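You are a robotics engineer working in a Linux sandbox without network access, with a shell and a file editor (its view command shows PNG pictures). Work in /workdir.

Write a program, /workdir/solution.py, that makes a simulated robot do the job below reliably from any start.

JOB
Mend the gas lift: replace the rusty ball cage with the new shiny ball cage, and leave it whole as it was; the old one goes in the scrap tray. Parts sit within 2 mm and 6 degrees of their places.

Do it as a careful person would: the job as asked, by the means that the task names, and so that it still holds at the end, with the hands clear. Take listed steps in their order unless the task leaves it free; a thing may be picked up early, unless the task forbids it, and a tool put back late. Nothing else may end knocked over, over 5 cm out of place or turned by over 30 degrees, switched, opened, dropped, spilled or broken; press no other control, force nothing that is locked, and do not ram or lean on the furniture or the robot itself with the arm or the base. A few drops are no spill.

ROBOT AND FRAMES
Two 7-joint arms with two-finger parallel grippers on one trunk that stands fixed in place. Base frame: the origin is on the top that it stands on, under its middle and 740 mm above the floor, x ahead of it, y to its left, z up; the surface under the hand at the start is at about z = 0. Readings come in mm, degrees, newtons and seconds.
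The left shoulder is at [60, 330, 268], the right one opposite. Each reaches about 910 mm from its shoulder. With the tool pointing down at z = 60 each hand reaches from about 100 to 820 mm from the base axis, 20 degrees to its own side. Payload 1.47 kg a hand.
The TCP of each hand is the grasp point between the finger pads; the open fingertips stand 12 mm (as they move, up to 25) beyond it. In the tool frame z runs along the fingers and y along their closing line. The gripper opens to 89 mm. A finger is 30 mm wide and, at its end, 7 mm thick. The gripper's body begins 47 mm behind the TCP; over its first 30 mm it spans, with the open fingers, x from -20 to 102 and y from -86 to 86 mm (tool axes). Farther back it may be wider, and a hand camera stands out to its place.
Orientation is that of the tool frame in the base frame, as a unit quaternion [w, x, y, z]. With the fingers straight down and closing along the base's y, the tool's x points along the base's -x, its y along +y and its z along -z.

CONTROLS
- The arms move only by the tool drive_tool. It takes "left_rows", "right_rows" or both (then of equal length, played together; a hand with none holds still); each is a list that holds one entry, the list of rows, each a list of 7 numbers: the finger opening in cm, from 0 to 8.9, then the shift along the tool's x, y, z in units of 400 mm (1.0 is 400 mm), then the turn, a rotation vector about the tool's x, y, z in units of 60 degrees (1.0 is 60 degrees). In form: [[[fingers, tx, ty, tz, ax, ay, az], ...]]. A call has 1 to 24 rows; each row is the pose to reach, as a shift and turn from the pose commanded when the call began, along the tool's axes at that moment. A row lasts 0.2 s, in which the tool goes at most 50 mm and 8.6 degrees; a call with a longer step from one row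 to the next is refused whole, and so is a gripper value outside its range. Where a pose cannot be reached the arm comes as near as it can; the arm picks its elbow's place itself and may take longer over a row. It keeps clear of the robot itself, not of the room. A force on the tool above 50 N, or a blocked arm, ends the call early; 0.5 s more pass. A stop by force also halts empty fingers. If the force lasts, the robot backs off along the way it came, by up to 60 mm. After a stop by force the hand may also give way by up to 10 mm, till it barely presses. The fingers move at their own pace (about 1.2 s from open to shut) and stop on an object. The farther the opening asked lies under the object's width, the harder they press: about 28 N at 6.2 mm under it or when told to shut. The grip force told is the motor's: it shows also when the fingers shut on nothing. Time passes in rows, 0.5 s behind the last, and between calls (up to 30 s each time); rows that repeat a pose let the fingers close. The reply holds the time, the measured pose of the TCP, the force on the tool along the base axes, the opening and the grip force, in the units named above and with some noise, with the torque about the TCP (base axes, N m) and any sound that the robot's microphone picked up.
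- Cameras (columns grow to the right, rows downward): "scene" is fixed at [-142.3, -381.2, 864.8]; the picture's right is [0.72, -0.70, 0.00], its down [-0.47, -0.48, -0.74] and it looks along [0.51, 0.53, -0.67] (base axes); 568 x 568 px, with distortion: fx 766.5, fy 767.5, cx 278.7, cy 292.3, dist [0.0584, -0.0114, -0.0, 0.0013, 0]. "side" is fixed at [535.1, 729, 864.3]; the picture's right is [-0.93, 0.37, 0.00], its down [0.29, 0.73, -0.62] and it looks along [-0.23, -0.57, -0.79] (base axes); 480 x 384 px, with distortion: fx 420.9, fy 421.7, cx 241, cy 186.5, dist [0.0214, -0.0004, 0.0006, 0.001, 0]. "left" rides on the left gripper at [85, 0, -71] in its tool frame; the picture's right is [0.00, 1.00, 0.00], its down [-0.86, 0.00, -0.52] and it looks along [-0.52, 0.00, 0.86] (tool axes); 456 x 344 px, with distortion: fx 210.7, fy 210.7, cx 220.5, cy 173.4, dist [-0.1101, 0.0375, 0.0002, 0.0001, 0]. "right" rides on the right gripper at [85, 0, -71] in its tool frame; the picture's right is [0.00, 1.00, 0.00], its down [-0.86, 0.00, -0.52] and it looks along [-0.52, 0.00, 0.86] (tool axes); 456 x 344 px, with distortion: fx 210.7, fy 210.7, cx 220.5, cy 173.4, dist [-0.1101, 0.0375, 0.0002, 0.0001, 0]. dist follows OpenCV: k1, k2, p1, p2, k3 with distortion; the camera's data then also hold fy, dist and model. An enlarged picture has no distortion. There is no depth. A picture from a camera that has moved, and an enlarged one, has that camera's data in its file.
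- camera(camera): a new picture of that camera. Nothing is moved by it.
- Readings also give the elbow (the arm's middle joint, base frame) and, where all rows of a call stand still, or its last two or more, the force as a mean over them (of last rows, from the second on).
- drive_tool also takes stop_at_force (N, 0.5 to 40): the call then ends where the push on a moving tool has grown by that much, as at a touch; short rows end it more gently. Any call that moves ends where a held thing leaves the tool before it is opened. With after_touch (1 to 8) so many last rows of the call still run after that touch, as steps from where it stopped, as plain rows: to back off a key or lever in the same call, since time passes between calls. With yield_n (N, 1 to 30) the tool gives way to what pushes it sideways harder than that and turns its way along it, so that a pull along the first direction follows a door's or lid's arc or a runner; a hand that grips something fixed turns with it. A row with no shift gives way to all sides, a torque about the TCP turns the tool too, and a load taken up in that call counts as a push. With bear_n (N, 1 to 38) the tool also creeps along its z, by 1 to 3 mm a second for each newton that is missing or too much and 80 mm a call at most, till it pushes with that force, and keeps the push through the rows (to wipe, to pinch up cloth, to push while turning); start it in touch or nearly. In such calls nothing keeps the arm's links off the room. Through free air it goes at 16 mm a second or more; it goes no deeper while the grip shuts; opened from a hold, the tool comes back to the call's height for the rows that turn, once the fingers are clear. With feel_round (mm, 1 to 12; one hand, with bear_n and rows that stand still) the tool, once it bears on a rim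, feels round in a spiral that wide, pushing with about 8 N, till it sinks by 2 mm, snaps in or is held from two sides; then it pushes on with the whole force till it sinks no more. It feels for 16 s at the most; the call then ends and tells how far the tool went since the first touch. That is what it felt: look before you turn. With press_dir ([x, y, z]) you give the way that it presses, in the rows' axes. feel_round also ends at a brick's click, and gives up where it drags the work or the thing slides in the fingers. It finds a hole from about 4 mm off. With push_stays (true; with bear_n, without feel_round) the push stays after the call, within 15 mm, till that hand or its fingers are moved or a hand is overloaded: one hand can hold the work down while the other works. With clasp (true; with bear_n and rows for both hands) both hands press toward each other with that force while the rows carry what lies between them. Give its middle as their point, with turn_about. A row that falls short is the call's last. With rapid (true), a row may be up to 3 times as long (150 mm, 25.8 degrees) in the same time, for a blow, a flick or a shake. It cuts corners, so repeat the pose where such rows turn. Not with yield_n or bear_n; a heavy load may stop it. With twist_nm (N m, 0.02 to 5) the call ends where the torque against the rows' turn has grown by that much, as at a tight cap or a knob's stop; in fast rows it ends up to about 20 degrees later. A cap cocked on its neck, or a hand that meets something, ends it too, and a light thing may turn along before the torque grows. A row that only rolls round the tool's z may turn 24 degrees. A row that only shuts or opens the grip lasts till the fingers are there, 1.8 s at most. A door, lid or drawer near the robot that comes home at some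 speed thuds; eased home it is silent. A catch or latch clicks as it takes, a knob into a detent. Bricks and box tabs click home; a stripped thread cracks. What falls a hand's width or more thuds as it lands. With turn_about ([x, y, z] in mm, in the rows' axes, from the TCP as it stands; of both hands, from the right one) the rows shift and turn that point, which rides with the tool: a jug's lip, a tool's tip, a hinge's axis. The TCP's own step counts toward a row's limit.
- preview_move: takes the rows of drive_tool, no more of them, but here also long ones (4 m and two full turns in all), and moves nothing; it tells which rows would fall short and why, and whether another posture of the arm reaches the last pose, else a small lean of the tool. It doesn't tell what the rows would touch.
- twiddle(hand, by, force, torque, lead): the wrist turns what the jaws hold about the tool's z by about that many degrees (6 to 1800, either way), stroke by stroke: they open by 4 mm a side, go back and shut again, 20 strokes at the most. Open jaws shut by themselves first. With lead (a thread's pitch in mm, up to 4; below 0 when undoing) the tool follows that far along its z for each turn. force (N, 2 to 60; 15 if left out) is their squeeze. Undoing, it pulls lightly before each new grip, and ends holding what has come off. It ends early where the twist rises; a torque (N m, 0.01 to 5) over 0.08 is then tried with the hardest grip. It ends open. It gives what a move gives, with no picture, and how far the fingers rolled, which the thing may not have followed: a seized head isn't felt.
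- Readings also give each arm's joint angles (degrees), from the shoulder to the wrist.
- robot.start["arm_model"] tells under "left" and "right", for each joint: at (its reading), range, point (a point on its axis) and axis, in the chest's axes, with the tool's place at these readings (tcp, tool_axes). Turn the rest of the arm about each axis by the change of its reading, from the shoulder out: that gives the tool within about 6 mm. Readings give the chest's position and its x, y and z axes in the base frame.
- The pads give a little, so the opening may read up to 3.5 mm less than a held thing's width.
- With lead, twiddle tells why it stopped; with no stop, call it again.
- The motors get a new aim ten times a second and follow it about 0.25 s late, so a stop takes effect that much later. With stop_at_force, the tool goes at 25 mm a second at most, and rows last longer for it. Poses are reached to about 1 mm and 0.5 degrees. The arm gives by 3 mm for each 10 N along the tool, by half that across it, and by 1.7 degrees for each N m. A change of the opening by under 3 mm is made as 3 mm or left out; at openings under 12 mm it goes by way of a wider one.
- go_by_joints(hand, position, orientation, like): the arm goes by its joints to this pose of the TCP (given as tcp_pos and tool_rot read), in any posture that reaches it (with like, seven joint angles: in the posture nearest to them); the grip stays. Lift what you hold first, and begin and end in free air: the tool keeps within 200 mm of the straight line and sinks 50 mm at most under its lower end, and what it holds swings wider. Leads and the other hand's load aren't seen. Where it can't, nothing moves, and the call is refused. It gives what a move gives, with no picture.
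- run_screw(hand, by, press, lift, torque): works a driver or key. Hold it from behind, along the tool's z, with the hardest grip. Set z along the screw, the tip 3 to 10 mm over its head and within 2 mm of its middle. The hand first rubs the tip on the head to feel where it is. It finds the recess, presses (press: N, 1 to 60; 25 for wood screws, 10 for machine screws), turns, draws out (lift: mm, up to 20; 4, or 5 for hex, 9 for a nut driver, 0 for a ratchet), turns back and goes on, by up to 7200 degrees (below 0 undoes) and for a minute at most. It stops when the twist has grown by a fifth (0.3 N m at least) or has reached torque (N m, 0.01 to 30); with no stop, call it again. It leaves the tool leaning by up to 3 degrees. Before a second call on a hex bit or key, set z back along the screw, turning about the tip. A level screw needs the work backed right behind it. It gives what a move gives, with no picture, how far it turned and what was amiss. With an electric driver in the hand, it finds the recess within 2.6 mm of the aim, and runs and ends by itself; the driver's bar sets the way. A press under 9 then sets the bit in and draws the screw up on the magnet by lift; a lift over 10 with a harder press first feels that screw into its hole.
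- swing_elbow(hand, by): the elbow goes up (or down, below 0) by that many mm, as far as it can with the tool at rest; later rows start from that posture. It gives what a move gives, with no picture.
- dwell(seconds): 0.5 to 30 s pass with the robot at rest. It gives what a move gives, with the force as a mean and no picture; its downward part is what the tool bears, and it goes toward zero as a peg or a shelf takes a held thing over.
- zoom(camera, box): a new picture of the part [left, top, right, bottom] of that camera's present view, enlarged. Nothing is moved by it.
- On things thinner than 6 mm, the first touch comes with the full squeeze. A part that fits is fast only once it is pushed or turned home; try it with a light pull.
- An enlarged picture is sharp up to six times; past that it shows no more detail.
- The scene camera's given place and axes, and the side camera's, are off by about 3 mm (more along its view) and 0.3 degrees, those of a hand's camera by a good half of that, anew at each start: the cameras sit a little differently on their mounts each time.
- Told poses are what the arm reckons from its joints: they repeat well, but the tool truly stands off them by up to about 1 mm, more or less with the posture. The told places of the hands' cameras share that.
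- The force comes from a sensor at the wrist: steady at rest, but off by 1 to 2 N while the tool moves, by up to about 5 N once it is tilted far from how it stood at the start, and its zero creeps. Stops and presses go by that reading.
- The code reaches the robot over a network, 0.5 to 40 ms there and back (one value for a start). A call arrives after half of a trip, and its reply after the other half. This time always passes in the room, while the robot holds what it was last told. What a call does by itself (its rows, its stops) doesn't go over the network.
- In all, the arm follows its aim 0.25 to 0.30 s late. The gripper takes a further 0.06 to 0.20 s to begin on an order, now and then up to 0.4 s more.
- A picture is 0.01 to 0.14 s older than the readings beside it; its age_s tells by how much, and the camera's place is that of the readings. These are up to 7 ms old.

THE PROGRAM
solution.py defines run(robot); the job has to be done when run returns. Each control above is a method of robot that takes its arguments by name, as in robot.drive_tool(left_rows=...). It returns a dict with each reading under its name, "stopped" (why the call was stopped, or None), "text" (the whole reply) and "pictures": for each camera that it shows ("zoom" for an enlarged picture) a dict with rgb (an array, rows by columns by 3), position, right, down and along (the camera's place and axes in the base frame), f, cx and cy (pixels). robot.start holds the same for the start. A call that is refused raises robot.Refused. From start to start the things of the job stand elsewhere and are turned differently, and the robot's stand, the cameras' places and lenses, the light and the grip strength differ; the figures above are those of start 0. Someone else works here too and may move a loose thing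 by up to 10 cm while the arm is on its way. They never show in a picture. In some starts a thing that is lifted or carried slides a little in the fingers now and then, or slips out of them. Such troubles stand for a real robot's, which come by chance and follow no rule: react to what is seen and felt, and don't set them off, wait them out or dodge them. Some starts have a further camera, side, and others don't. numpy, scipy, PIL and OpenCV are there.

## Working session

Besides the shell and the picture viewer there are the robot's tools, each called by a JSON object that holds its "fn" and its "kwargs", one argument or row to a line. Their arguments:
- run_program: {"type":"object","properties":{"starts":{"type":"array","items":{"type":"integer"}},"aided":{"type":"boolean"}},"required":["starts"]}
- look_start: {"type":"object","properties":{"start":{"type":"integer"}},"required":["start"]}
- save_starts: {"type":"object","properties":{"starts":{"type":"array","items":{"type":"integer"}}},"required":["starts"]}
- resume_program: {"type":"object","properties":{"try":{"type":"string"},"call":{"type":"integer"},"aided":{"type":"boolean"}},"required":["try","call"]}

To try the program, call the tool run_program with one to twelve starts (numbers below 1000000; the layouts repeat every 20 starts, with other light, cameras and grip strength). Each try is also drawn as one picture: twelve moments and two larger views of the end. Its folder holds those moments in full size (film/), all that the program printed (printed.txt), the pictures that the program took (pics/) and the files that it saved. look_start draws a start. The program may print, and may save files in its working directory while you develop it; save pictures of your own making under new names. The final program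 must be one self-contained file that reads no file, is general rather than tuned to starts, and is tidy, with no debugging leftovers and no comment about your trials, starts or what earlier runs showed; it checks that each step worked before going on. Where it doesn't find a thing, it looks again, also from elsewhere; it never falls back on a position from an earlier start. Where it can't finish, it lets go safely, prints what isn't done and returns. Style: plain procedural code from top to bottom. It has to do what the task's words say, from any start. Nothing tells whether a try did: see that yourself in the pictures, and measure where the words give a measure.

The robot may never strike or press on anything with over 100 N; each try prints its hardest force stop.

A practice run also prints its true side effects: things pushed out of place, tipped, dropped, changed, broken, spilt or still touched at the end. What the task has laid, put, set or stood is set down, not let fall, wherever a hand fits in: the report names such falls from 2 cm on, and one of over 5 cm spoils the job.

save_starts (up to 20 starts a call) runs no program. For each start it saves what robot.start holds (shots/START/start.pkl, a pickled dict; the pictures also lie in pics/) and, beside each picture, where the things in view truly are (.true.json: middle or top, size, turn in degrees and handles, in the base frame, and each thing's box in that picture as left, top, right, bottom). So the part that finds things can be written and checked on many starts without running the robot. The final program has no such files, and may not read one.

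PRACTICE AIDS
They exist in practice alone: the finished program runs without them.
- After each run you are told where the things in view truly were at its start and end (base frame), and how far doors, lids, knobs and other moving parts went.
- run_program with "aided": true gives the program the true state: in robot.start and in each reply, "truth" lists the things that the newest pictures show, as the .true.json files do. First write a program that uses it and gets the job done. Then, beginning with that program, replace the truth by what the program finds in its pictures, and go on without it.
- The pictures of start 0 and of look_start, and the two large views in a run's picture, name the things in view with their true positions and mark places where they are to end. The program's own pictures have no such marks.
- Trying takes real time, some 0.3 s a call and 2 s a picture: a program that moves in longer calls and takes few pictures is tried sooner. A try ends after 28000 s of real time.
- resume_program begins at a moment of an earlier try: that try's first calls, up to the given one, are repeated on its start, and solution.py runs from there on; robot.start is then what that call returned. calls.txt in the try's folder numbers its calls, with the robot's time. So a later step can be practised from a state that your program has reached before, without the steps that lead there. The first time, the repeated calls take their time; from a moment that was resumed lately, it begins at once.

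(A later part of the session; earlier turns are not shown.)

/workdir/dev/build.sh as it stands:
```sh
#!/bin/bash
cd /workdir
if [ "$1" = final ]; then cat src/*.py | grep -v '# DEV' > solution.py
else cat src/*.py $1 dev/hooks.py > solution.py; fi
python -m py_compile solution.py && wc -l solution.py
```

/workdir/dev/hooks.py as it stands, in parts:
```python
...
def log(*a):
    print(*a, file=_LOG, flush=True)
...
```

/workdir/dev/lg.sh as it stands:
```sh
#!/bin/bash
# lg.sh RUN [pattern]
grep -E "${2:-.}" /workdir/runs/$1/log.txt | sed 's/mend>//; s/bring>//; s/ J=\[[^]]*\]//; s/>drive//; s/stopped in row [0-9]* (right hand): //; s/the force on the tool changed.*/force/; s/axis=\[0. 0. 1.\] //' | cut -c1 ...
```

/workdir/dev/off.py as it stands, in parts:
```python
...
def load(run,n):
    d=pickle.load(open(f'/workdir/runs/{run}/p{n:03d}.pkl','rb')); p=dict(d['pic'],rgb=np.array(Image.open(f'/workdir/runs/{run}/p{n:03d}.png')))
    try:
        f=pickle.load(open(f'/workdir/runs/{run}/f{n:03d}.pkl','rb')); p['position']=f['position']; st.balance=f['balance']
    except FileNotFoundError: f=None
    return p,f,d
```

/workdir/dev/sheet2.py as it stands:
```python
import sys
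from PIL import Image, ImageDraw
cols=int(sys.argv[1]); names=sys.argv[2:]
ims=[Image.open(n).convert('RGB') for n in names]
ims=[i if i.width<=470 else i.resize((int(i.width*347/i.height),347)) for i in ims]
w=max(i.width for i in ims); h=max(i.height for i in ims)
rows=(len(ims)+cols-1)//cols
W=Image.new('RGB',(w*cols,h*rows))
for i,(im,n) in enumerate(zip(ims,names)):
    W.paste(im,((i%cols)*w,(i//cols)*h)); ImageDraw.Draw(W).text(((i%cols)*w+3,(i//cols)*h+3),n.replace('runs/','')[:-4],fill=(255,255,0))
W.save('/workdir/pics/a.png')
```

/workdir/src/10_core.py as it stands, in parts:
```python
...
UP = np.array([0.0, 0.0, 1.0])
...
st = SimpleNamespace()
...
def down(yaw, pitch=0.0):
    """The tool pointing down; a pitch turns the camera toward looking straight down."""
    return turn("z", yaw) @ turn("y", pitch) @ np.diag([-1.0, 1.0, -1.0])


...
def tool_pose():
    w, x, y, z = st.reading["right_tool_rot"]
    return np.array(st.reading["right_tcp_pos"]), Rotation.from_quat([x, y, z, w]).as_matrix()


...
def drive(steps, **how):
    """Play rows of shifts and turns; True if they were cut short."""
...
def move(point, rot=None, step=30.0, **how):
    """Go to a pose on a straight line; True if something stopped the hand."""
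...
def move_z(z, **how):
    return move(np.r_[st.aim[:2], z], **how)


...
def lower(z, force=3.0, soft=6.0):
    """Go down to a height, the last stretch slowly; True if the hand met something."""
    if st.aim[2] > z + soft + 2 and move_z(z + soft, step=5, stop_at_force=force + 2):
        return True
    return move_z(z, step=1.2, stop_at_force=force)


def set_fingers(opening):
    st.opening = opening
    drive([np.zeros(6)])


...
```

```bash
cd /workdir; for r in 012_start0 012_start4 013_start1 013_start3 013_start6 013_start7 013_start8 013_start9 013_start11 013_start12; do echo "== $r $(grep CAL runs/$r/log.txt)"; dev/lg.sh $r . 150 | awk '/take>set_fingers.*g=23\.[0-9]\/2/ && !done {print; n=3; next} n>0 {print; n--; next} /FIT.*lower race/ && !done {print; if ($0 ~ /sharp=0\.[6-9]/) done=1}' | sed 's/ypr=//; s/guess=.*got/got/'; done
```

```text
== 012_start0    CAL [372.41 150.73 168.94] [0.   0.   1.41]
#109 [120.2] take>set_fingers r p=[372.7, 149.5, 183.8] [-0.1  0.1 -0. ] F=[0.2, -0.3, 0.1] g=23.7/28.1
#110 [122.4] take>move_z r p=[373.0, 149.4, 214.7] [-0.1  0.1 -0. ] F=[0.2, -0.1, -0.2] g=23.7/28.0
#111 [123.3] take>move_z r p=[372.7, 149.2, 225.4] [-0.1  0.2 -0.1] F=[0.2, -0.1, 0.0] g=23.7/27.7
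#112 [124.2] scrap>check_left_behind>move_z r p=[372.5, 148.6, 240.3] [-0.1  0.2 -0.1] F=[0.1, -0.4, -0.1] g=23.7/27.9
   FIT p020 lower race got=[373.22 150.21 156.8 ] sharp=0.76 col=0.76
== 012_start4    CAL [378.67 -51.32 169.24] [0.   0.   0.56]
#109 [130.5] take>set_fingers r p=[378.8, -50.5, 183.7] [ 0.1  0.3 -0.1] F=[0.7, 0.1, -0.2] g=23.6/26.8
#110 [132.7] take>move_z r p=[378.7, -50.5, 214.2] [ 0.1  0.3 -0.1] F=[0.5, 0.2, -0.6] g=23.6/27.3
#111 [133.6] take>move_z r p=[378.6, -50.7, 226.1] [ 0.1  0.3 -0.1] F=[0.6, 0.4, -0.2] g=23.6/26.6
#112 [134.6] scrap>check_left_behind>move_z r p=[379.8, -50.9, 241.4] [ 0.1  0.3 -0.1] F=[0.8, 0.5, -0.6] g=23.6/27.0
   FIT p020 lower race got=[378.58 -50.98 156.66] sharp=0.79 col=0.73
== 013_start1    CAL [373.58 101.14 169.04] [0.   0.   3.13]
#115 [131.4] take>set_fingers r p=[374.5, 99.9, 183.3] [-0.3 -0.1 -0.1] F=[-0.1, 0.2, 0.1] g=23.5/27.6
#116 [133.6] take>move_z r p=[374.3, 99.6, 213.8] [-0.3 -0.1 -0.1] F=[0.2, 0.0, -0.5] g=23.5/28.1
#117 [134.6] take>move_z r p=[374.2, 99.4, 225.0] [-0.3 -0.1 -0.1] F=[0.2, 0.1, -0.3] g=23.5/28.0
#118 [135.6] scrap>check_left_behind>move_z r p=[373.6, 99.9, 240.2] [-0.3 -0.1 -0.1] F=[0.0, -0.1, -0.2] g=23.5/27.9
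   FIT p020 lower race got=[373.22 100.05 156.84] sharp=0.74 col=0.81
== 013_start3    CAL [377.88   1.09 170.94] [0.   0.   2.41]
#110 [117.7] take>set_fingers r p=[376.6, 1.1, 185.8] [0.5 0.1 0.1] F=[0.1, 0.2, -0.3] g=23.5/28.0
#111 [119.8] take>move_z r p=[376.6, 1.2, 216.3] [0.5 0.1 0.1] F=[0.1, 0.2, -0.6] g=23.5/27.5
#112 [120.8] take>move_z r p=[376.4, 0.9, 227.4] [0.5 0.1 0.1] F=[0.1, -0.2, -0.5] g=23.5/28.0
#113 [121.7] scrap>check_left_behind>move_z r p=[376.2, 1.0, 242.0] [0.5 0.1 0.1] F=[0.3, -0.3, -0.6] g=23.5/27.8
   FIT p020 lower race got=[374.92   1.   160.93] sharp=0.26 col=0.03
#131 [140.9] take>set_fingers r p=[377.0, 0.5, 185.6] [-0.1  0.1  0.1] F=[0.3, 0.2, -0.2] g=23.5/28.0
#132 [143.0] take>move_z r p=[377.0, 0.6, 215.8] [-0.1  0.1  0.2] F=[0.2, 0.1, -0.2] g=23.5/27.9
#133 [144.0] take>move_z r p=[377.3, 1.0, 227.0] [-0.1  0.1  0.1] F=[0.3, 0.3, -0.6] g=23.5/27.7
#134 [144.9] scrap>check_left_behind>move_z r p=[377.0, 0.9, 241.5] [-0.1  0.1  0.1] F=[0.2, 0.3, -0.3] g=23.5/28.2
   FIT p023 lower race got=[377.56   0.76 158.48] sharp=0.79 col=0.78
== 013_start6    CAL [374.19  -0.83 169.24] [0. 0. 1.]
#112 [119.6] take>set_fingers r p=[373.8, -0.6, 183.9] [-0.  -0.2  0.2] F=[-0.1, 2.0, 0.7] g=23.6/27.5
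#113 [121.5] take>move_z r p=[373.6, -0.7, 213.3] [-0.  -0.3  0.2] F=[1.8, 4.1, -1.0] g=23.6/27.7
#114 [122.4] take>move_z r p=[373.3, -1.1, 225.1] [-0.  -0.2  0.1] F=[-0.1, 0.5, 0.2] g=23.6/27.6
#115 [123.4] scrap>check_left_behind>move_z r p=[373.2, -0.8, 240.2] [-0.  -0.2  0.1] F=[-0.1, 0.6, 0.1] g=23.6/27.4
   FIT p020 lower race got=[374.39  -0.35 156.94] sharp=0.74 col=0.78
== 013_start7    CAL [374.55  49.65 169.14] [ 0.    0.   -0.86]
#110 [120.0] take>set_fingers r p=[374.0, 49.6, 183.9] [ 0.   0.  -0.5] F=[-0.1, -0.2, 0.1] g=23.7/28.2
#111 [122.2] take>move_z r p=[373.7, 49.6, 214.2] [ 0.   0.  -0.5] F=[0.2, -0.1, -0.3] g=23.7/28.3
#112 [123.2] take>move_z r p=[373.8, 49.4, 225.6] [ 0.   0.  -0.5] F=[-0.1, -0.1, -0.2] g=23.7/28.0
#113 [124.1] scrap>check_left_behind>move_z r p=[374.4, 49.3, 240.6] [ 0.   0.  -0.3] F=[0.1, 0.1, -0.1] g=23.7/27.5
   FIT p020 lower race got=[374.76  49.66 157.09] sharp=0.75 col=0.81
== 013_start8    CAL [376.44  -0.35 169.74] [ 0.    0.   -1.87]
#111 [119.8] take>set_fingers r p=[375.5, -0.7, 184.5] [-0.5 -0.2  0.5] F=[0.1, 0.1, 0.3] g=23.8/28.3
#112 [122.0] take>move_z r p=[375.4, -0.6, 215.4] [-0.5 -0.2  0.5] F=[0.1, -0.2, 0.0] g=23.8/28.4
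#113 [122.9] take>move_z r p=[375.2, -0.9, 226.5] [-0.5 -0.2  0.5] F=[-0.2, -0.1, 0.0] g=23.8/27.8
#114 [123.9] scrap>check_left_behind>move_z r p=[374.9, -1.1, 241.6] [-0.5 -0.2  0.5] F=[-0.2, -0.1, 0.2] g=23.8/27.9
   FIT p020 lower race got=[376.27   0.34 157.24] sharp=0.80 col=0.79
== 013_start9    CAL [376.53  -0.67 169.14] [ 0.    0.   -0.83]
#111 [119.4] take>set_fingers r p=[376.3, 0.4, 183.7] [0.  0.1 0. ] F=[-0.4, 0.1, 0.0] g=23.7/26.5
#112 [121.4] take>move_z r p=[376.2, 0.1, 214.0] [0. 0. 0.] F=[-0.1, 0.2, 0.1] g=23.7/27.2
#113 [122.3] take>move_z r p=[376.1, 0.1, 225.1] [0.  0.1 0. ] F=[-0.3, 0.2, -0.2] g=23.7/26.8
#114 [123.2] scrap>check_left_behind>move_z r p=[376.3, 0.3, 240.3] [0.  0.1 0. ] F=[-0.1, 0.2, -0.2] g=23.7/27.1
   FIT p020 lower race got=[372.22   0.08 160.98] sharp=0.30 col=0.12
#131 [142.2] take>set_fingers r p=[376.1, 0.4, 184.3] [-0.1  0.   0.1] F=[-0.2, 0.1, -0.1] g=23.7/26.4
#132 [144.1] take>move_z r p=[376.1, 0.3, 214.6] [-0.1  0.   0.1] F=[-0.1, -0.1, -0.2] g=23.7/27.2
#133 [145.1] take>move_z r p=[376.1, 0.1, 226.0] [-0.1  0.   0.1] F=[-0.2, 0.0, 0.0] g=23.7/27.0
#134 [146.0] scrap>check_left_behind>move_z r p=[375.7, 0.0, 241.1] [-0.1  0.   0.1] F=[0.0, 0.3, 0.0] g=23.7/27.1
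   FIT p023 lower race got=[373.43  -0.04 157.79] sharp=0.29 col=0.13
#152 [165.9] take>set_fingers r p=[376.2, 0.5, 184.3] [-0.1 -0.1  0.2] F=[-0.1, 0.2, -0.2] g=23.7/26.9
#153 [167.8] take>move_z r p=[376.2, 0.4, 214.4] [-0.1 -0.1  0.2] F=[-0.1, -0.1, 0.0] g=23.7/27.1
#154 [168.8] take>move_z r p=[376.0, 0.4, 226.2] [-0.1 -0.1  0.2] F=[-0.2, -0.1, -0.3] g=23.7/27.1
#155 [169.7] scrap>check_left_behind>move_z r p=[376.2, 0.7, 241.2] [-0.1 -0.1  0.2] F=[0.0, 0.1, 0.0] g=23.7/26.6
   FIT p026 lower race got=[373.18   0.02 158.42] sharp=0.30 col=0.13
#172 [188.3] take>set_fingers r p=[375.9, 0.3, 184.3] [-0.1 -0.1  0.2] F=[0.1, 0.0, 0.2] g=23.7/27.4
#173 [190.2] take>move_z r p=[375.9, 0.0, 214.6] [-0.1 -0.1  0.2] F=[0.4, 0.0, 0.4] g=23.7/27.3
#174 [191.2] take>move_z r p=[376.0, 0.6, 226.8] [-0.1  0.1 -0. ] F=[0.0, 0.1, -0.1] g=23.7/27.0
#175 [192.1] scrap>check_left_behind>move_z r p=[376.3, 0.8, 241.0] [-0.1  0.1 -0. ] F=[-0.2, 0.0, 0.0] g=23.7/27.1
   FIT p029 lower race got=[376.89   0.   156.91] sharp=0.72 col=0.81
== 013_start11    CAL [327.17 100.45 170.44] [0.   0.   0.48]
#112 [125.4] take>set_fingers r p=[326.0, 100.5, 185.6] [ 0.  -0.1  0. ] F=[0.2, 0.2, 0.5] g=23.7/27.7
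#113 [127.6] take>move_z r p=[326.1, 100.2, 215.9] [-0.  -0.1  0.1] F=[0.1, 0.2, 0.1] g=23.7/28.1
#114 [128.6] take>move_z r p=[325.9, 100.1, 227.1] [-0.1 -0.1  0.1] F=[0.0, 0.4, 0.1] g=23.7/28.1
#115 [129.5] scrap>check_left_behind>move_z r p=[326.0, 99.7, 242.1] [-0.1 -0.1  0. ] F=[-0.4, 0.5, 0.3] g=23.7/27.9
   FIT p020 lower race got=[327.13 100.69 154.93] sharp=0.30 col=0.03
#133 [150.1] take>set_fingers r p=[326.5, 100.5, 185.6] [ 0.  -0.1  0. ] F=[-0.3, 0.2, 0.5] g=23.7/27.2
#134 [152.3] take>move_z r p=[326.1, 100.4, 216.0] [ 0.  -0.1  0. ] F=[-0.1, 0.6, 0.3] g=23.7/27.9
#135 [153.2] take>move_z r p=[325.9, 101.3, 226.7] [ 0.  -0.1  0. ] F=[-0.7, 0.4, 0.4] g=23.7/27.9
#136 [154.2] scrap>check_left_behind>move_z r p=[325.9, 100.5, 241.7] [-0.1 -0.1  0. ] F=[-0.2, 0.4, 0.2] g=23.7/27.8
   FIT p023 lower race got=[327.73 101.04 158.42] sharp=0.79 col=0.71
== 013_start12    CAL [376.08 101.59 169.04] [0.   0.   0.93]
#112 [125.8] take>set_fingers r p=[375.8, 99.8, 184.1] [ 0.   0.  -0.1] F=[0.5, -0.5, -0.1] g=23.7/28.2
#113 [128.0] take>move_z r p=[375.7, 99.8, 214.2] [0. 0. 0.] F=[0.5, 0.2, -0.6] g=23.7/27.9
#114 [129.0] take>move_z r p=[375.4, 99.6, 225.6] [ 0.   0.  -0.1] F=[0.4, 0.1, -0.1] g=23.7/27.7
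#115 [130.0] scrap>check_left_behind>move_z r p=[376.3, 99.2, 240.5] [0. 0. 0.] F=[0.6, 0.0, -0.4] g=23.7/28.2
   FIT p020 lower race got=[376.45  99.9  156.89] sharp=0.76 col=0.77
```

```bash
cd /workdir; python dev/sheet2.py 3 runs/013_start9/p019.png runs/013_start9/p020.png runs/013_start9/p021.png runs/013_start9/p024.png runs/013_start9/p029.png runs/013_start9/p030.png; python - <<'E'
import pickle,numpy as np
for r,ns in (('013_start9',(19,20,21,22,23,24,26,27,29)),('013_start3',(19,20,21)),('013_start11',(19,20,21)),('013_start2',(19,20,21))):
  for n in ns:
    d=pickle.load(open(f'runs/{r}/p{n:03d}.pkl','rb'))
    print(r,n,d['last']['right_tcp_pos'])
    for t in d['truth'] or []:
        if any(k in t['name'] for k in ('race','rusty')): print('    ',{k:v for k,v in t.items() if k not in('box','boxes','size')})
E
```

```text
013_start9 19 [376.6, -0.4, 225.1]
     {'name': 'bearing race', 'centre': [375.0, 0.0, 156.0], 'yaw': -90.0, 'tilt': 0, 'foot_top_z': [155.0, 158.0]}
     {'name': 'rusty ball cage', 'centre': [375.0, 0.0, 161.0], 'yaw': -90.0, 'tilt': 0, 'foot_top_z': [158.0, 164.0]}
013_start9 20 [376.3, 0.3, 240.3]
     {'name': 'bearing race', 'centre': [375.0, 0.0, 213.0], 'yaw': -90.0, 'tilt': 0, 'foot_top_z': [212.0, 214.0]}
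013_start9 21 [376.3, 0.1, 224.8]
     {'name': 'bearing race', 'centre': [375.0, 0.0, 197.0], 'yaw': -90.0, 'tilt': 0, 'foot_top_z': [196.0, 198.0]}
     {'name': 'rusty ball cage', 'centre': [375.0, 0.0, 201.0], 'yaw': -90.0, 'tilt': 0, 'foot_top_z': [198.0, 204.0]}
013_start9 22 [376.2, -0.5, 224.6]
     {'name': 'bearing race', 'centre': [375.0, 0.0, 156.0], 'yaw': -90.0, 'tilt': 0, 'foot_top_z': [155.0, 158.0]}
     {'name': 'rusty ball cage', 'centre': [375.0, 0.0, 161.0], 'yaw': -90.0, 'tilt': 0, 'foot_top_z': [158.0, 164.0]}
013_start9 23 [375.7, 0.0, 241.1]
     {'name': 'bearing race', 'centre': [374.0, 0.0, 213.0], 'yaw': -91.0, 'tilt': 0, 'foot_top_z': [212.0, 214.0]}
013_start9 24 [376.5, 0.8, 226.5]
     {'name': 'bearing race', 'centre': [375.0, 1.0, 198.0], 'yaw': -91.0, 'tilt': 0, 'foot_top_z': [197.0, 200.0]}
     {'name': 'rusty ball cage', 'centre': [375.0, 1.0, 202.0], 'yaw': -91.0, 'tilt': 0, 'foot_top_z': [199.0, 206.0]}
013_start9 26 [376.2, 0.7, 241.2]
     {'name': 'bearing race', 'centre': [375.0, 0.0, 213.0], 'yaw': -91.0, 'tilt': 0, 'foot_top_z': [212.0, 214.0]}
013_start9 27 [376.4, 0.9, 226.0]
     {'name': 'bearing race', 'centre': [375.0, 1.0, 198.0], 'yaw': -91.0, 'tilt': 0, 'foot_top_z': [196.0, 199.0]}
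     {'name': 'rusty ball cage', 'centre': [375.0, 1.0, 202.0], 'yaw': -91.0, 'tilt': 1, 'foot_top_z': [199.0, 205.0]}
013_start9 29 [376.3, 0.8, 241.0]
     {'name': 'bearing race', 'centre': [375.0, 0.0, 156.0], 'yaw': -96.0, 'tilt': 0, 'foot_top_z': [155.0, 158.0]}
013_start3 19 [377.7, 0.7, 224.7]
     {'name': 'bearing race', 'centre': [375.0, 0.0, 156.0], 'yaw': -90.0, 'tilt': 0, 'foot_top_z': [155.0, 158.0]}
     {'name': 'rusty ball cage', 'centre': [375.0, 0.0, 161.0], 'yaw': -90.0, 'tilt': 0, 'foot_top_z': [158.0, 164.0]}
013_start3 20 [376.2, 1.0, 242.0]
     {'name': 'bearing race', 'centre': [375.0, 0.0, 212.0], 'yaw': -90.0, 'tilt': 1, 'foot_top_z': [211.0, 214.0]}
013_start3 21 [376.8, 1.2, 227.0]
     {'name': 'bearing race', 'centre': [375.0, 0.0, 197.0], 'yaw': -90.0, 'tilt': 1, 'foot_top_z': [196.0, 199.0]}
     {'name': 'rusty ball cage', 'centre': [375.0, 0.0, 202.0], 'yaw': -90.0, 'tilt': 1, 'foot_top_z': [198.0, 205.0]}
013_start11 19 [326.8, 100.1, 224.9]
     {'name': 'bearing race', 'centre': [325.0, 100.0, 156.0], 'yaw': -90.0, 'tilt': 0, 'foot_top_z': [155.0, 158.0]}
     {'name': 'rusty ball cage', 'centre': [325.0, 100.0, 161.0], 'yaw': -90.0, 'tilt': 0, 'foot_top_z': [158.0, 164.0]}
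013_start11 20 [326.0, 99.7, 242.1]
     {'name': 'bearing race', 'centre': [325.0, 99.0, 213.0], 'yaw': -90.0, 'tilt': 0, 'foot_top_z': [211.0, 214.0]}
013_start11 21 [325.7, 100.8, 227.1]
     {'name': 'bearing race', 'centre': [325.0, 100.0, 198.0], 'yaw': -90.0, 'tilt': 0, 'foot_top_z': [196.0, 199.0]}
     {'name': 'rusty ball cage', 'centre': [325.0, 100.0, 202.0], 'yaw': -90.0, 'tilt': 0, 'foot_top_z': [199.0, 205.0]}
013_start2 19 [275.1, 49.3, 224.6]
     {'name': 'bearing race', 'centre': [275.0, 50.0, 156.0], 'yaw': -90.0, 'tilt': 0, 'foot_top_z': [155.0, 158.0]}
     {'name': 'rusty ball cage', 'centre': [275.0, 50.0, 161.0], 'yaw': -90.0, 'tilt': 0, 'foot_top_z': [158.0, 164.0]}
013_start2 20 [275.0, 48.9, 240.7]
013_start2 21 [274.9, 48.5, 225.3]
     {'name': 'rusty ball cage', 'centre': [275.0, 49.0, 201.0], 'yaw': -90.0, 'tilt': 0, 'foot_top_z': [198.0, 204.0]}
```

View /workdir/pics/a.png

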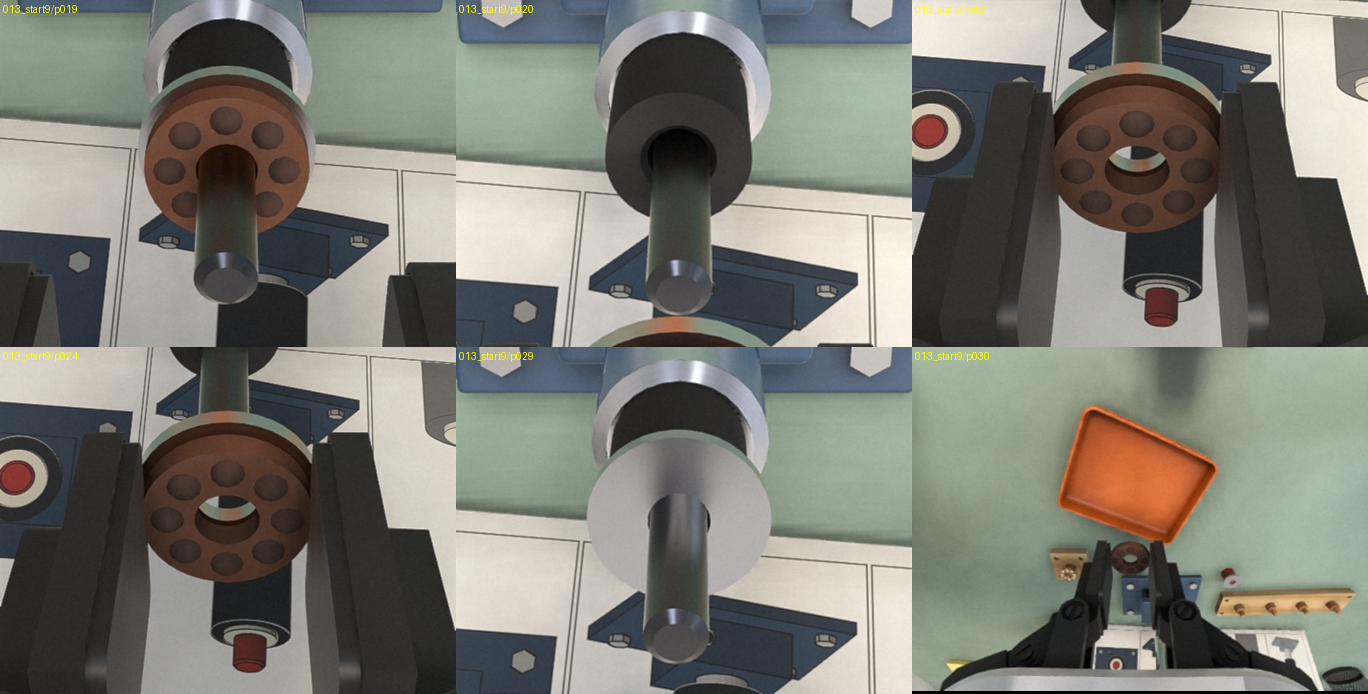

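```bash
cd /workdir; dev/lg.sh 013_start9 . 150 | sed -n '/^#10[3-9] /p; /^#11[01] /p'; sed -n '104,111p' runs/013_start9/calls.txt; cat > dev/x1.py <<'E'

def setup(robot):
    st.robot, st.reading = robot, robot.start
    st.aim, st.rot = tool_pose()
    lens = robot.camera(camera='right')["pictures"]["right"]
    st.lens = dict(lens, position=st.rot.T @ (lens["position"] - st.aim))
    st.lens.update({axis: st.rot.T @ lens[axis] for axis in ("right", "down", "along")})
    st.opening, st.held, st.heard = st.reading['right_finger_gap'], None, ""
    st.bias, st.balance = np.zeros(3), np.ones(3)

def tz(tag):
    r = st.robot.zoom(camera='right', box=[150,110,290,215])
    log('TRUTH', tag, st.reading['right_contact_force'], [(t['name'][:8], t['centre'], t['yaw'], t['tilt']) for t in r['truth'] if 'race' in t['name'] or 'rusty' in t['name']])

def run(robot):
    setup(robot)
    st.rot = down(0)
    c = np.array([376.2, 0.3, 184.1])
    for k in range(8):
        move(c + 10*UP); move(c, step=2)
        set_fingers(0)
        move_z(c[2] + 8, step=5)
        tz(f'{k} up8')
        if k % 4 == 0:
            st.robot.dwell(seconds=10); tz('  waited 10')
            move_z(c[2] + 20, step=5); tz('  up20')
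        if k % 4 == 1:
            move(c + (0, 1.2, 8)); move(c + (0, -1.2, 8)); move(c + (0,0,8)); tz('  sheared')
        if k % 4 == 2:
            z = np.array([0,0,1,0,0,0])/400
            drive([-10*z, 0*z, -10*z, 0*z, 0*z]); tz('  jerked')
        if k % 4 == 3:
            move(c + 8*UP, down(20)); move(c + 8*UP, down(0)); tz('  twisted')
        move(c, step=3)
        set_fingers(33)
E
dev/build.sh dev/x1.py
```

```text
#103 [110.5] locate>inspect>fly>move_z r p=[327.9, 100.2, 225.3] ypr=[0.  0.1 0. ] F=[-0.3, -0.1, -0.2] g=35.5/0.0
#104 [112.0] locate>inspect>fly r p=[376.6, -0.4, 225.1] ypr=[-0.1  0.1 -0. ] F=[-0.3, -0.2, 0.3] g=35.5/0.0
#105   pic p019 locate>inspect
#106 [113.5] take>set_fingers r p=[376.4, -0.1, 225.1] ypr=[0.  0.1 0. ] F=[-0.3, 0.0, 0.3] g=32.6/0.0
#107 [114.7] take r p=[376.1, -0.1, 193.0] ypr=[-0.   0.1 -0.1] F=[0.0, 0.2, 0.2] g=32.6/0.0
#108 [115.6] take>lower>move_z r p=[376.7, 0.3, 190.6] ypr=[0.  0.1 0. ] F=[-0.4, 0.3, 0.1] g=32.6/0.0
#109 [117.3] take>lower>move_z r p=[376.4, 0.1, 184.8] ypr=[0.  0.1 0. ] F=[-0.3, 0.2, 0.3] g=32.6/0.1
#110 [118.3] take>trim r p=[376.3, 0.4, 183.8] ypr=[0.  0.1 0. ] F=[-0.1, 0.3, 0.2] g=32.6/0.1
#111 [119.4] take>set_fingers r p=[376.3, 0.4, 183.7] ypr=[0.  0.1 0. ] F=[-0.4, 0.1, 0.0] g=23.7/26.5
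104 112.0 s drive_tool
105 112.0 s zoom
106 113.5 s drive_tool
107 114.7 s drive_tool
108 115.6 s drive_tool
109 117.3 s drive_tool
110 118.3 s drive_tool
111 119.4 s drive_tool
981 solution.py
```

{"fn": "resume_program", "kwargs": {
  "try": "013_start9",
  "call": 108,
  "aided": true
}}

```text
start 9: the program ran to its end; ended at 218 s after 83 calls; force stops 0; side effects: none; picture: runs/014_start9/film.png
truly, at the start (base frame, mm): shiny ball cage middle [305.0, -130.0, 25.0], turned -90.0 degrees; lift tube middle [375.0, 0.0, 107.0], turned -90.0 degrees; end washer middle [375.0, 0.0, 171.0], turned -90.0 degrees; retaining cap middle [375.0, 0.0, 183.0], turned -90.0 degrees; scrap tray top [180.0, -41.0, 4.0], turned -23.0 degrees; leaflet middle [566.0, 82.0, 133.0], turned -95.0 degrees
truly, at the end (base frame, mm): rubber buffer middle [375.0, 0.0, 145.0], turned -89.0 degrees; bearing race middle [375.0, 0.0, 156.0], turned -89.0 degrees; shiny ball cage middle [305.0, -130.0, 25.0], turned -90.0 degrees; bearing race middle [326.0, 100.0, 19.0], turned -89.0 degrees; lift tube middle [448.0, -170.0, 63.0], turned -90.0 degrees; end washer middle [448.0, -170.0, 127.0], turned -90.0 degrees; retaining cap middle [328.0, 100.0, 9.0], turned -90.0 degrees; rusty ball cage middle [375.0, 0.0, 161.0], turned -89.0 degrees; scrap tray top [180.0, -41.0, 4.0], turned -23.0 degrees; leaflet middle [566.0, 82.0, 133.0], turned -95.0 degrees; scrap tray middle [180.0, -41.0, 13.0], turned -23.0 degrees
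```

```bash
cd /workdir; grep TRUTH runs/014_start9/log.txt | cut -c1-220; dev/lg.sh 014_start9 'set_fingers' 150
```

```text
TRUTH 0 up8 [0.0, -0.4, -0.3] [('bearing ', [375.0, 0.0, 156.0], -89.0, 0), ('bearing ', [326.0, 100.0, 19.0], -89.0, 0), ('rusty ba', [375.0, 0.0, 168.0], -90.0, 0)]
TRUTH   waited 10 [0.0, -0.4, -0.3] [('bearing ', [375.0, 0.0, 156.0], -89.0, 0), ('bearing ', [326.0, 100.0, 19.0], -89.0, 0), ('rusty ba', [375.0, 0.0, 168.0], -90.0, 0)]
TRUTH   up20 [-0.3, 0.0, -0.4] [('bearing ', [375.0, 0.0, 156.0], -89.0, 0), ('bearing ', [326.0, 100.0, 19.0], -89.0, 0), ('rusty ba', [375.0, 0.0, 180.0], -90.0, 0)]
TRUTH 1 up8 [0.0, 0.1, -0.2] [('bearing ', [375.0, 0.0, 156.0], -89.0, 0), ('bearing ', [326.0, 100.0, 19.0], -89.0, 0), ('rusty ba', [375.0, 0.0, 168.0], -89.0, 0)]
TRUTH   sheared [-0.2, -0.5, -0.1] [('bearing ', [375.0, 0.0, 156.0], -89.0, 0), ('bearing ', [326.0, 100.0, 19.0], -89.0, 0), ('rusty ba', [375.0, 0.0, 169.0], -89.0, 0)]
TRUTH 2 up8 [-0.1, -0.3, 0.2] [('bearing ', [375.0, 0.0, 156.0], -89.0, 0), ('bearing ', [326.0, 100.0, 19.0], -89.0, 0), ('rusty ba', [375.0, 0.0, 168.0], -89.0, 0)]
TRUTH   jerked [-0.1, 0.2, -0.1] [('bearing ', [375.0, 0.0, 156.0], -89.0, 0), ('bearing ', [326.0, 100.0, 19.0], -89.0, 0), ('rusty ba', [375.0, 0.0, 168.0], -89.0, 0)]
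TRUTH 3 up8 [0.1, -0.1, 0.0] [('bearing ', [375.0, 0.0, 156.0], -89.0, 0), ('bearing ', [326.0, 100.0, 19.0], -89.0, 0), ('rusty ba', [375.0, 0.0, 168.0], -89.0, 0)]
TRUTH   twisted [-0.1, 0.1, 0.1] [('bearing ', [375.0, 0.0, 156.0], -89.0, 0), ('bearing ', [326.0, 100.0, 19.0], -89.0, 0), ('rusty ba', [375.0, 0.0, 169.0], -89.0, 0)]
TRUTH 4 up8 [0.2, -0.1, 0.3] [('bearing ', [375.0, 0.0, 156.0], -89.0, 0), ('bearing ', [326.0, 100.0, 19.0], -89.0, 0), ('rusty ba', [375.0, 0.0, 168.0], -89.0, 0)]
TRUTH   waited 10 [0.2, -0.1, 0.3] [('bearing ', [375.0, 0.0, 156.0], -89.0, 0), ('bearing ', [326.0, 100.0, 19.0], -89.0, 0), ('rusty ba', [375.0, 0.0, 168.0], -89.0, 0)]
TRUTH   up20 [-0.1, -0.2, 0.3] [('bearing ', [375.0, 0.0, 156.0], -89.0, 0), ('bearing ', [326.0, 100.0, 19.0], -89.0, 0), ('rusty ba', [375.0, 0.0, 180.0], -89.0, 0)]
TRUTH 5 up8 [-0.2, 0.2, 0.4] [('bearing ', [375.0, 0.0, 156.0], -88.0, 0), ('bearing ', [326.0, 100.0, 19.0], -89.0, 0), ('rusty ba', [375.0, 0.0, 168.0], -89.0, 0)]
TRUTH   sheared [0.1, -0.4, 0.1] [('bearing ', [375.0, 0.0, 156.0], -88.0, 0), ('bearing ', [326.0, 100.0, 19.0], -89.0, 0), ('rusty ba', [375.0, 0.0, 168.0], -89.0, 0)]
TRUTH 6 up8 [0.0, 0.3, 0.0] [('bearing ', [375.0, 0.0, 156.0], -89.0, 0), ('bearing ', [326.0, 100.0, 19.0], -89.0, 0), ('rusty ba', [375.0, 0.0, 168.0], -88.0, 0)]
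TRUTH   jerked [0.0, 0.1, 0.1] [('bearing ', [375.0, 0.0, 156.0], -89.0, 0), ('bearing ', [326.0, 100.0, 19.0], -89.0, 0), ('rusty ba', [375.0, 0.0, 168.0], -88.0, 0)]
TRUTH 7 up8 [0.3, 0.2, 0.2] [('bearing ', [375.0, 0.0, 156.0], -89.0, 0), ('bearing ', [326.0, 100.0, 19.0], -89.0, 0), ('rusty ba', [375.0, 0.0, 168.0], -88.0, 0)]
TRUTH   twisted [0.3, 0.2, 0.1] [('bearing ', [375.0, 0.0, 156.0], -89.0, 0), ('bearing ', [326.0, 100.0, 19.0], -89.0, 0), ('rusty ba', [375.0, 0.0, 169.0], -89.0, 0)]
#4 [119.7] set_fingers r p=[375.9, -0.0, 184.1] ypr=[0.  0.1 0. ] F=[-0.2, 0.5, 0.0] g=23.7/26.8
#12 [136.3] set_fingers r p=[375.9, 0.3, 183.9] ypr=[0.  0.1 0. ] F=[-0.3, 0.1, 0.1] g=33.6/0.0
#15 [140.5] set_fingers r p=[376.0, 0.3, 183.7] ypr=[0.  0.1 0. ] F=[-0.2, 0.3, 0.3] g=23.7/27.0
#23 [147.2] set_fingers r p=[376.2, 0.6, 183.7] ypr=[0.  0.1 0. ] F=[-0.1, 0.1, 0.3] g=33.6/0.1
#26 [151.4] set_fingers r p=[376.2, 0.6, 183.9] ypr=[-0.   0.1 -0.1] F=[0.0, -0.2, 0.3] g=23.7/27.0
#32 [156.7] set_fingers r p=[376.2, 0.4, 183.5] ypr=[0.  0.1 0. ] F=[-0.2, 0.0, 0.3] g=33.6/0.1
#35 [160.9] set_fingers r p=[375.9, 0.2, 183.8] ypr=[-0.   0.1 -0.1] F=[0.2, 0.1, 0.2] g=23.7/26.9
#42 [167.2] set_fingers r p=[376.0, 0.3, 183.6] ypr=[ 0.2  0.1 -0.1] F=[0.1, 0.0, 0.3] g=33.6/0.0
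#45 [171.3] set_fingers r p=[376.2, 0.2, 183.9] ypr=[ 0.2  0.1 -0.1] F=[-0.3, 0.2, 0.2] g=23.7/26.4
#53 [187.6] set_fingers r p=[376.4, 0.2, 183.8] ypr=[ 0.2  0.1 -0.1] F=[-0.1, 0.5, 0.3] g=33.6/0.1
#56 [191.5] set_fingers r p=[376.2, 0.2, 184.0] ypr=[ 0.2  0.1 -0.1] F=[0.4, 0.3, 0.5] g=23.7/26.6
#64 [198.1] set_fingers r p=[376.1, 0.4, 184.0] ypr=[ 0.2  0.1 -0.1] F=[-0.3, 0.0, 0.5] g=33.6/0.1
#67 [201.9] set_fingers r p=[376.4, 0.4, 183.9] ypr=[ 0.2  0.1 -0.1] F=[-0.2, 0.0, 0.1] g=23.7/26.5
#73 [207.3] set_fingers r p=[376.4, 0.4, 184.0] ypr=[ 0.2  0.1 -0.1] F=[0.3, 0.0, 0.2] g=33.6/0.0
#76 [211.3] set_fingers r p=[376.0, 0.0, 183.7] ypr=[ 0.2  0.1 -0.1] F=[-0.1, 0.1, 0.7] g=23.7/26.3
#83 [217.8] set_fingers r p=[376.3, 0.1, 183.8] ypr=[ 0.1  0.1 -0.1] F=[0.4, -0.1, -0.1] g=33.6/0.1
```

```bash
cd /workdir; python - <<'E'
s=open('dev/x1.py').read()
s=s[:s.index('def run')]+'''def run(robot):
    setup(robot)
    st.rot = down(0)
    c = np.array([376.2, 0.3, 184.3])
    for k in range(16):
        move(c + 10*UP); lower(c[2])
        set_fingers(0)
        if k % 2 == 0:
            move_z(st.aim[2] + 25, step=5, stop_at_force=15)
        else:
            move_z(st.aim[2] + 25, step=5)
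        tz(f'{k} up25')
        move(c - 2*UP, step=3)
        set_fingers(33)
        move(c + 40*UP)
'''
open('dev/x1.py','w').write(s)
E
dev/build.sh dev/x1.py
```

```text
975 solution.py
```

{"fn": "resume_program", "kwargs": {
  "try": "013_start9",
  "call": 108,
  "aided": true
}}

```text
start 9: the program ran to its end; ended at 316 s after 145 calls; force stops 0; side effects: none; picture: runs/015_start9/film.png
truly, at the start (base frame, mm): shiny ball cage middle [305.0, -130.0, 25.0], turned -90.0 degrees; lift tube middle [375.0, 0.0, 107.0], turned -90.0 degrees; end washer middle [375.0, 0.0, 171.0], turned -90.0 degrees; retaining cap middle [375.0, 0.0, 183.0], turned -90.0 degrees; scrap tray top [180.0, -41.0, 4.0], turned -23.0 degrees; leaflet middle [566.0, 82.0, 133.0], turned -95.0 degrees
truly, at the end (base frame, mm): rubber buffer middle [375.0, 0.0, 145.0], turned -88.0 degrees; bearing race middle [375.0, 0.0, 156.0], turned -88.0 degrees; shiny ball cage middle [305.0, -130.0, 25.0], turned -90.0 degrees; bearing race middle [326.0, 100.0, 19.0], turned -89.0 degrees; lift tube middle [448.0, -170.0, 63.0], turned -90.0 degrees; end washer middle [448.0, -170.0, 127.0], turned -90.0 degrees; retaining cap middle [328.0, 100.0, 9.0], turned -90.0 degrees; rusty ball cage middle [375.0, 0.0, 161.0], turned -88.0 degrees; scrap tray top [180.0, -41.0, 4.0], turned -23.0 degrees; leaflet middle [566.0, 82.0, 133.0], turned -95.0 degrees; scrap tray middle [180.0, -41.0, 13.0], turned -23.0 degrees
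```

```bash
cd /workdir; grep TRUTH runs/015_start9/log.txt | cut -c1-220
```

```text
TRUTH 0 up25 [-0.2, 0.3, 0.2] [('bearing ', [375.0, 0.0, 156.0], -90.0, 0), ('bearing ', [326.0, 100.0, 19.0], -89.0, 0), ('rusty ba', [375.0, 0.0, 185.0], -90.0, 0)]
TRUTH 1 up25 [0.0, -0.1, -0.2] [('bearing ', [375.0, 0.0, 156.0], -90.0, 0), ('bearing ', [326.0, 100.0, 19.0], -89.0, 0), ('rusty ba', [374.0, 0.0, 185.0], -90.0, 0)]
TRUTH 2 up25 [0.3, 0.2, 0.0] [('bearing ', [375.0, 0.0, 156.0], -90.0, 0), ('bearing ', [326.0, 100.0, 19.0], -89.0, 0), ('rusty ba', [375.0, 0.0, 185.0], -91.0, 0)]
TRUTH 3 up25 [0.1, -0.1, -0.1] [('bearing ', [375.0, 0.0, 156.0], -90.0, 0), ('bearing ', [326.0, 100.0, 19.0], -89.0, 0), ('rusty ba', [375.0, 0.0, 185.0], -91.0, 0)]
TRUTH 4 up25 [-0.3, -0.1, 0.2] [('bearing ', [375.0, 0.0, 156.0], -90.0, 0), ('bearing ', [326.0, 100.0, 19.0], -89.0, 0), ('rusty ba', [375.0, 0.0, 185.0], -89.0, 0)]
TRUTH 5 up25 [-0.1, 0.2, 0.3] [('bearing ', [375.0, 0.0, 156.0], -90.0, 0), ('bearing ', [326.0, 100.0, 19.0], -89.0, 0), ('rusty ba', [375.0, 0.0, 185.0], -89.0, 0)]
TRUTH 6 up25 [0.4, 0.0, 0.1] [('bearing ', [375.0, 0.0, 156.0], -90.0, 0), ('bearing ', [326.0, 100.0, 19.0], -89.0, 0), ('rusty ba', [375.0, 0.0, 186.0], -89.0, 0)]
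TRUTH 7 up25 [0.0, 0.3, -0.1] [('bearing ', [375.0, 0.0, 156.0], -90.0, 0), ('bearing ', [326.0, 100.0, 19.0], -89.0, 0), ('rusty ba', [375.0, 0.0, 186.0], -89.0, 0)]
TRUTH 8 up25 [0.4, -0.1, 0.1] [('bearing ', [375.0, 0.0, 156.0], -91.0, 0), ('bearing ', [326.0, 100.0, 19.0], -89.0, 0), ('rusty ba', [375.0, 0.0, 185.0], -89.0, 0)]
TRUTH 9 up25 [0.0, -0.1, 0.1] [('bearing ', [375.0, 0.0, 156.0], -90.0, 0), ('bearing ', [326.0, 100.0, 19.0], -89.0, 0), ('rusty ba', [375.0, 0.0, 186.0], -89.0, 0)]
TRUTH 10 up25 [0.3, 0.2, 0.2] [('bearing ', [375.0, 0.0, 156.0], -90.0, 0), ('bearing ', [326.0, 100.0, 19.0], -89.0, 0), ('rusty ba', [375.0, 0.0, 185.0], -89.0, 0)]
TRUTH 11 up25 [-0.1, 0.3, -0.1] [('bearing ', [375.0, 0.0, 156.0], -90.0, 0), ('bearing ', [326.0, 100.0, 19.0], -89.0, 0), ('rusty ba', [375.0, 0.0, 186.0], -88.0, 0)]
TRUTH 12 up25 [0.2, 0.1, 0.0] [('bearing ', [375.0, 0.0, 156.0], -90.0, 0), ('bearing ', [326.0, 100.0, 19.0], -89.0, 0), ('rusty ba', [375.0, 0.0, 185.0], -88.0, 0)]
TRUTH 13 up25 [0.3, 0.3, 0.1] [('bearing ', [375.0, 0.0, 156.0], -89.0, 0), ('bearing ', [326.0, 100.0, 19.0], -89.0, 0), ('rusty ba', [375.0, 0.0, 185.0], -88.0, 0)]
TRUTH 14 up25 [0.3, 0.1, -0.1] [('bearing ', [375.0, 0.0, 156.0], -89.0, 0), ('bearing ', [326.0, 100.0, 19.0], -89.0, 0), ('rusty ba', [375.0, 0.0, 186.0], -88.0, 0)]
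TRUTH 15 up25 [0.3, 0.3, 0.4] [('bearing ', [375.0, 0.0, 156.0], -89.0, 0), ('bearing ', [326.0, 100.0, 19.0], -89.0, 0), ('rusty ba', [375.0, 0.0, 186.0], -88.0, 0)]
```

```bash
cd /workdir; python - <<'E'
s=open('dev/x1.py').read()
s=s[:s.index('def run')]+'''def run(robot):
    setup(robot)
    st.opening = 0
    st.rot = down(0)
    c = st.aim.copy()
    tz('at start')
    for k in range(6):
        move_z(st.aim[2] + 4, step=5, stop_at_force=15)
        tz(f'{k}')
    for k in range(3):
        move_z(st.aim[2] + 12, step=15)
        tz(f'{k}')
'''
open('dev/x1.py','w').write(s)
E
dev/build.sh dev/x1.py
```

```text
972 solution.py
```

{"fn": "resume_program", "kwargs": {
  "try": "013_start9",
  "call": 111,
  "aided": true
}}

```text
start 9: the program ran to its end; ended at 129 s after 20 calls; force stops 0; side effects: gl cage old is still touched; picture: runs/016_start9/film.png
truly, at the start (base frame, mm): shiny ball cage middle [305.0, -130.0, 25.0], turned -90.0 degrees; lift tube middle [375.0, 0.0, 107.0], turned -90.0 degrees; end washer middle [375.0, 0.0, 171.0], turned -90.0 degrees; retaining cap middle [375.0, 0.0, 183.0], turned -90.0 degrees; scrap tray top [180.0, -41.0, 4.0], turned -23.0 degrees; leaflet middle [566.0, 82.0, 133.0], turned -95.0 degrees
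truly, at the end (base frame, mm): rubber buffer middle [375.0, 0.0, 145.0], turned -94.0 degrees; bearing race middle [374.0, 0.0, 217.0], turned -90.0 degrees; shiny ball cage middle [305.0, -130.0, 25.0], turned -90.0 degrees; bearing race middle [326.0, 100.0, 19.0], turned -89.0 degrees; lift tube middle [448.0, -170.0, 63.0], turned -90.0 degrees; end washer middle [448.0, -170.0, 127.0], turned -90.0 degrees; retaining cap middle [328.0, 100.0, 9.0], turned -90.0 degrees; rusty ball cage middle [374.0, 0.0, 221.0], turned -90.0 degrees; scrap tray top [180.0, -41.0, 4.0], turned -23.0 degrees; leaflet middle [566.0, 82.0, 133.0], turned -95.0 degrees; scrap tray middle [180.0, -41.0, 13.0], turned -23.0 degrees
```

{"fn": "resume_program", "kwargs": {
  "try": "013_start9",
  "call": 112,
  "aided": true
}}

```text
start 9: the program ran to its end; ended at 131 s after 20 calls; force stops 0; side effects: gl cage old is still touched; picture: runs/017_start9/film.png
truly, at the start (base frame, mm): shiny ball cage middle [305.0, -130.0, 25.0], turned -90.0 degrees; lift tube middle [375.0, 0.0, 107.0], turned -90.0 degrees; end washer middle [375.0, 0.0, 171.0], turned -90.0 degrees; retaining cap middle [375.0, 0.0, 183.0], turned -90.0 degrees; scrap tray top [180.0, -41.0, 4.0], turned -23.0 degrees; leaflet middle [566.0, 82.0, 133.0], turned -95.0 degrees
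truly, at the end (base frame, mm): rubber buffer middle [375.0, 0.0, 145.0], turned -90.0 degrees; bearing race middle [375.0, 0.0, 246.0], turned -90.0 degrees; shiny ball cage middle [305.0, -130.0, 25.0], turned -90.0 degrees; bearing race middle [326.0, 100.0, 19.0], turned -89.0 degrees; lift tube middle [448.0, -170.0, 63.0], turned -90.0 degrees; end washer middle [448.0, -170.0, 127.0], turned -90.0 degrees; retaining cap middle [328.0, 100.0, 9.0], turned -90.0 degrees; rusty ball cage middle [375.0, 0.0, 250.0], turned -90.0 degrees; scrap tray top [180.0, -41.0, 4.0], turned -23.0 degrees; leaflet middle [566.0, 82.0, 133.0], turned -95.0 degrees; scrap tray middle [180.0, -41.0, 13.0], turned -23.0 degrees
```

```bash
cd /workdir; grep TRUTH runs/016_start9/log.txt | cut -c1-220; grep TRUTH runs/017_start9/log.txt | cut -c1-220
```

```text
TRUTH at start [-0.4, 0.1, 0.0] [('bearing ', [375.0, 0.0, 156.0], -90.0, 0), ('bearing ', [326.0, 100.0, 19.0], -89.0, 0), ('rusty ba', [375.0, 0.0, 160.0], -90.0, 0)]
TRUTH 0 [-0.2, 0.2, -0.5] [('bearing ', [375.0, 0.0, 160.0], -90.0, 0), ('bearing ', [326.0, 100.0, 19.0], -89.0, 0), ('rusty ba', [375.0, 0.0, 164.0], -90.0, 0)]
TRUTH 1 [-0.3, 0.2, -0.5] [('bearing ', [375.0, 0.0, 164.0], -90.0, 0), ('bearing ', [326.0, 100.0, 19.0], -89.0, 0), ('rusty ba', [375.0, 0.0, 168.0], -90.0, 0)]
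TRUTH 2 [-0.7, -0.5, -0.1] [('bearing ', [375.0, 0.0, 168.0], -90.0, 0), ('bearing ', [326.0, 100.0, 19.0], -89.0, 0), ('rusty ba', [375.0, 0.0, 172.0], -90.0, 0)]
TRUTH 3 [-0.3, 0.0, -0.3] [('bearing ', [375.0, 0.0, 172.0], -90.0, 0), ('bearing ', [326.0, 100.0, 19.0], -89.0, 0), ('rusty ba', [375.0, 0.0, 177.0], -90.0, 0)]
TRUTH 4 [-0.2, 0.1, -0.4] [('bearing ', [375.0, 0.0, 176.0], -90.0, 0), ('bearing ', [326.0, 100.0, 19.0], -89.0, 0), ('rusty ba', [375.0, 0.0, 181.0], -90.0, 0)]
TRUTH 5 [-0.3, 0.1, -0.3] [('bearing ', [375.0, 0.0, 180.0], -90.0, 0), ('bearing ', [326.0, 100.0, 19.0], -89.0, 0), ('rusty ba', [375.0, 0.0, 184.0], -90.0, 0)]
TRUTH 0 [-0.1, -0.1, -0.3] [('bearing ', [375.0, 0.0, 193.0], -90.0, 0), ('bearing ', [326.0, 100.0, 19.0], -89.0, 0), ('rusty ba', [375.0, 0.0, 197.0], -90.0, 0)]
TRUTH 1 [-0.2, -0.2, -0.4] [('bearing ', [375.0, 0.0, 204.0], -90.0, 0), ('bearing ', [326.0, 100.0, 19.0], -89.0, 0), ('rusty ba', [375.0, 0.0, 209.0], -90.0, 0)]
TRUTH 2 [-0.1, 0.1, -0.1] [('bearing ', [374.0, 0.0, 217.0], -90.0, 0), ('bearing ', [326.0, 100.0, 19.0], -89.0, 0), ('rusty ba', [374.0, 0.0, 221.0], -90.0, 0)]
TRUTH at start [-0.1, 0.2, 0.1] [('bearing ', [375.0, 0.0, 186.0], -90.0, 0), ('bearing ', [326.0, 100.0, 19.0], -89.0, 0), ('rusty ba', [375.0, 0.0, 191.0], -90.0, 0)]
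TRUTH 0 [-0.5, 0.3, -0.3] [('bearing ', [375.0, 0.0, 190.0], -90.0, 0), ('bearing ', [326.0, 100.0, 19.0], -89.0, 0), ('rusty ba', [375.0, 0.0, 194.0], -90.0, 0)]
TRUTH 1 [-0.3, 0.0, -0.2] [('bearing ', [375.0, 0.0, 194.0], -90.0, 0), ('bearing ', [326.0, 100.0, 19.0], -89.0, 0), ('rusty ba', [375.0, 0.0, 198.0], -90.0, 0)]
TRUTH 2 [-0.2, 0.1, -0.5] [('bearing ', [375.0, 0.0, 199.0], -90.0, 0), ('bearing ', [326.0, 100.0, 19.0], -89.0, 0), ('rusty ba', [375.0, 0.0, 203.0], -90.0, 0)]
TRUTH 3 [-0.1, -0.1, -0.3] [('bearing ', [375.0, 0.0, 203.0], -90.0, 0), ('bearing ', [326.0, 100.0, 19.0], -89.0, 0), ('rusty ba', [375.0, 0.0, 207.0], -90.0, 0)]
TRUTH 4 [-0.5, -0.1, -0.3] [('bearing ', [375.0, 0.0, 206.0], -90.0, 0), ('bearing ', [326.0, 100.0, 19.0], -89.0, 0), ('rusty ba', [375.0, 0.0, 211.0], -90.0, 0)]
TRUTH 5 [-0.1, 0.1, -0.4] [('bearing ', [375.0, 0.0, 210.0], -90.0, 0), ('bearing ', [326.0, 100.0, 19.0], -89.0, 0), ('rusty ba', [375.0, 0.0, 214.0], -90.0, 0)]
TRUTH 0 [-0.1, -0.1, -0.2] [('bearing ', [375.0, 0.0, 222.0], -90.0, 0), ('bearing ', [326.0, 100.0, 19.0], -89.0, 0), ('rusty ba', [375.0, 0.0, 227.0], -90.0, 0)]
TRUTH 1 [0.0, 0.3, -0.2] [('bearing ', [374.0, 0.0, 235.0], -90.0, 0), ('bearing ', [326.0, 100.0, 19.0], -89.0, 0), ('rusty ba', [374.0, 0.0, 239.0], -90.0, 0)]
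TRUTH 2 [-0.2, -0.3, -0.2] [('bearing ', [375.0, 0.0, 246.0], -90.0, 0), ('bearing ', [326.0, 100.0, 19.0], -89.0, 0), ('rusty ba', [375.0, 0.0, 250.0], -90.0, 0)]
```

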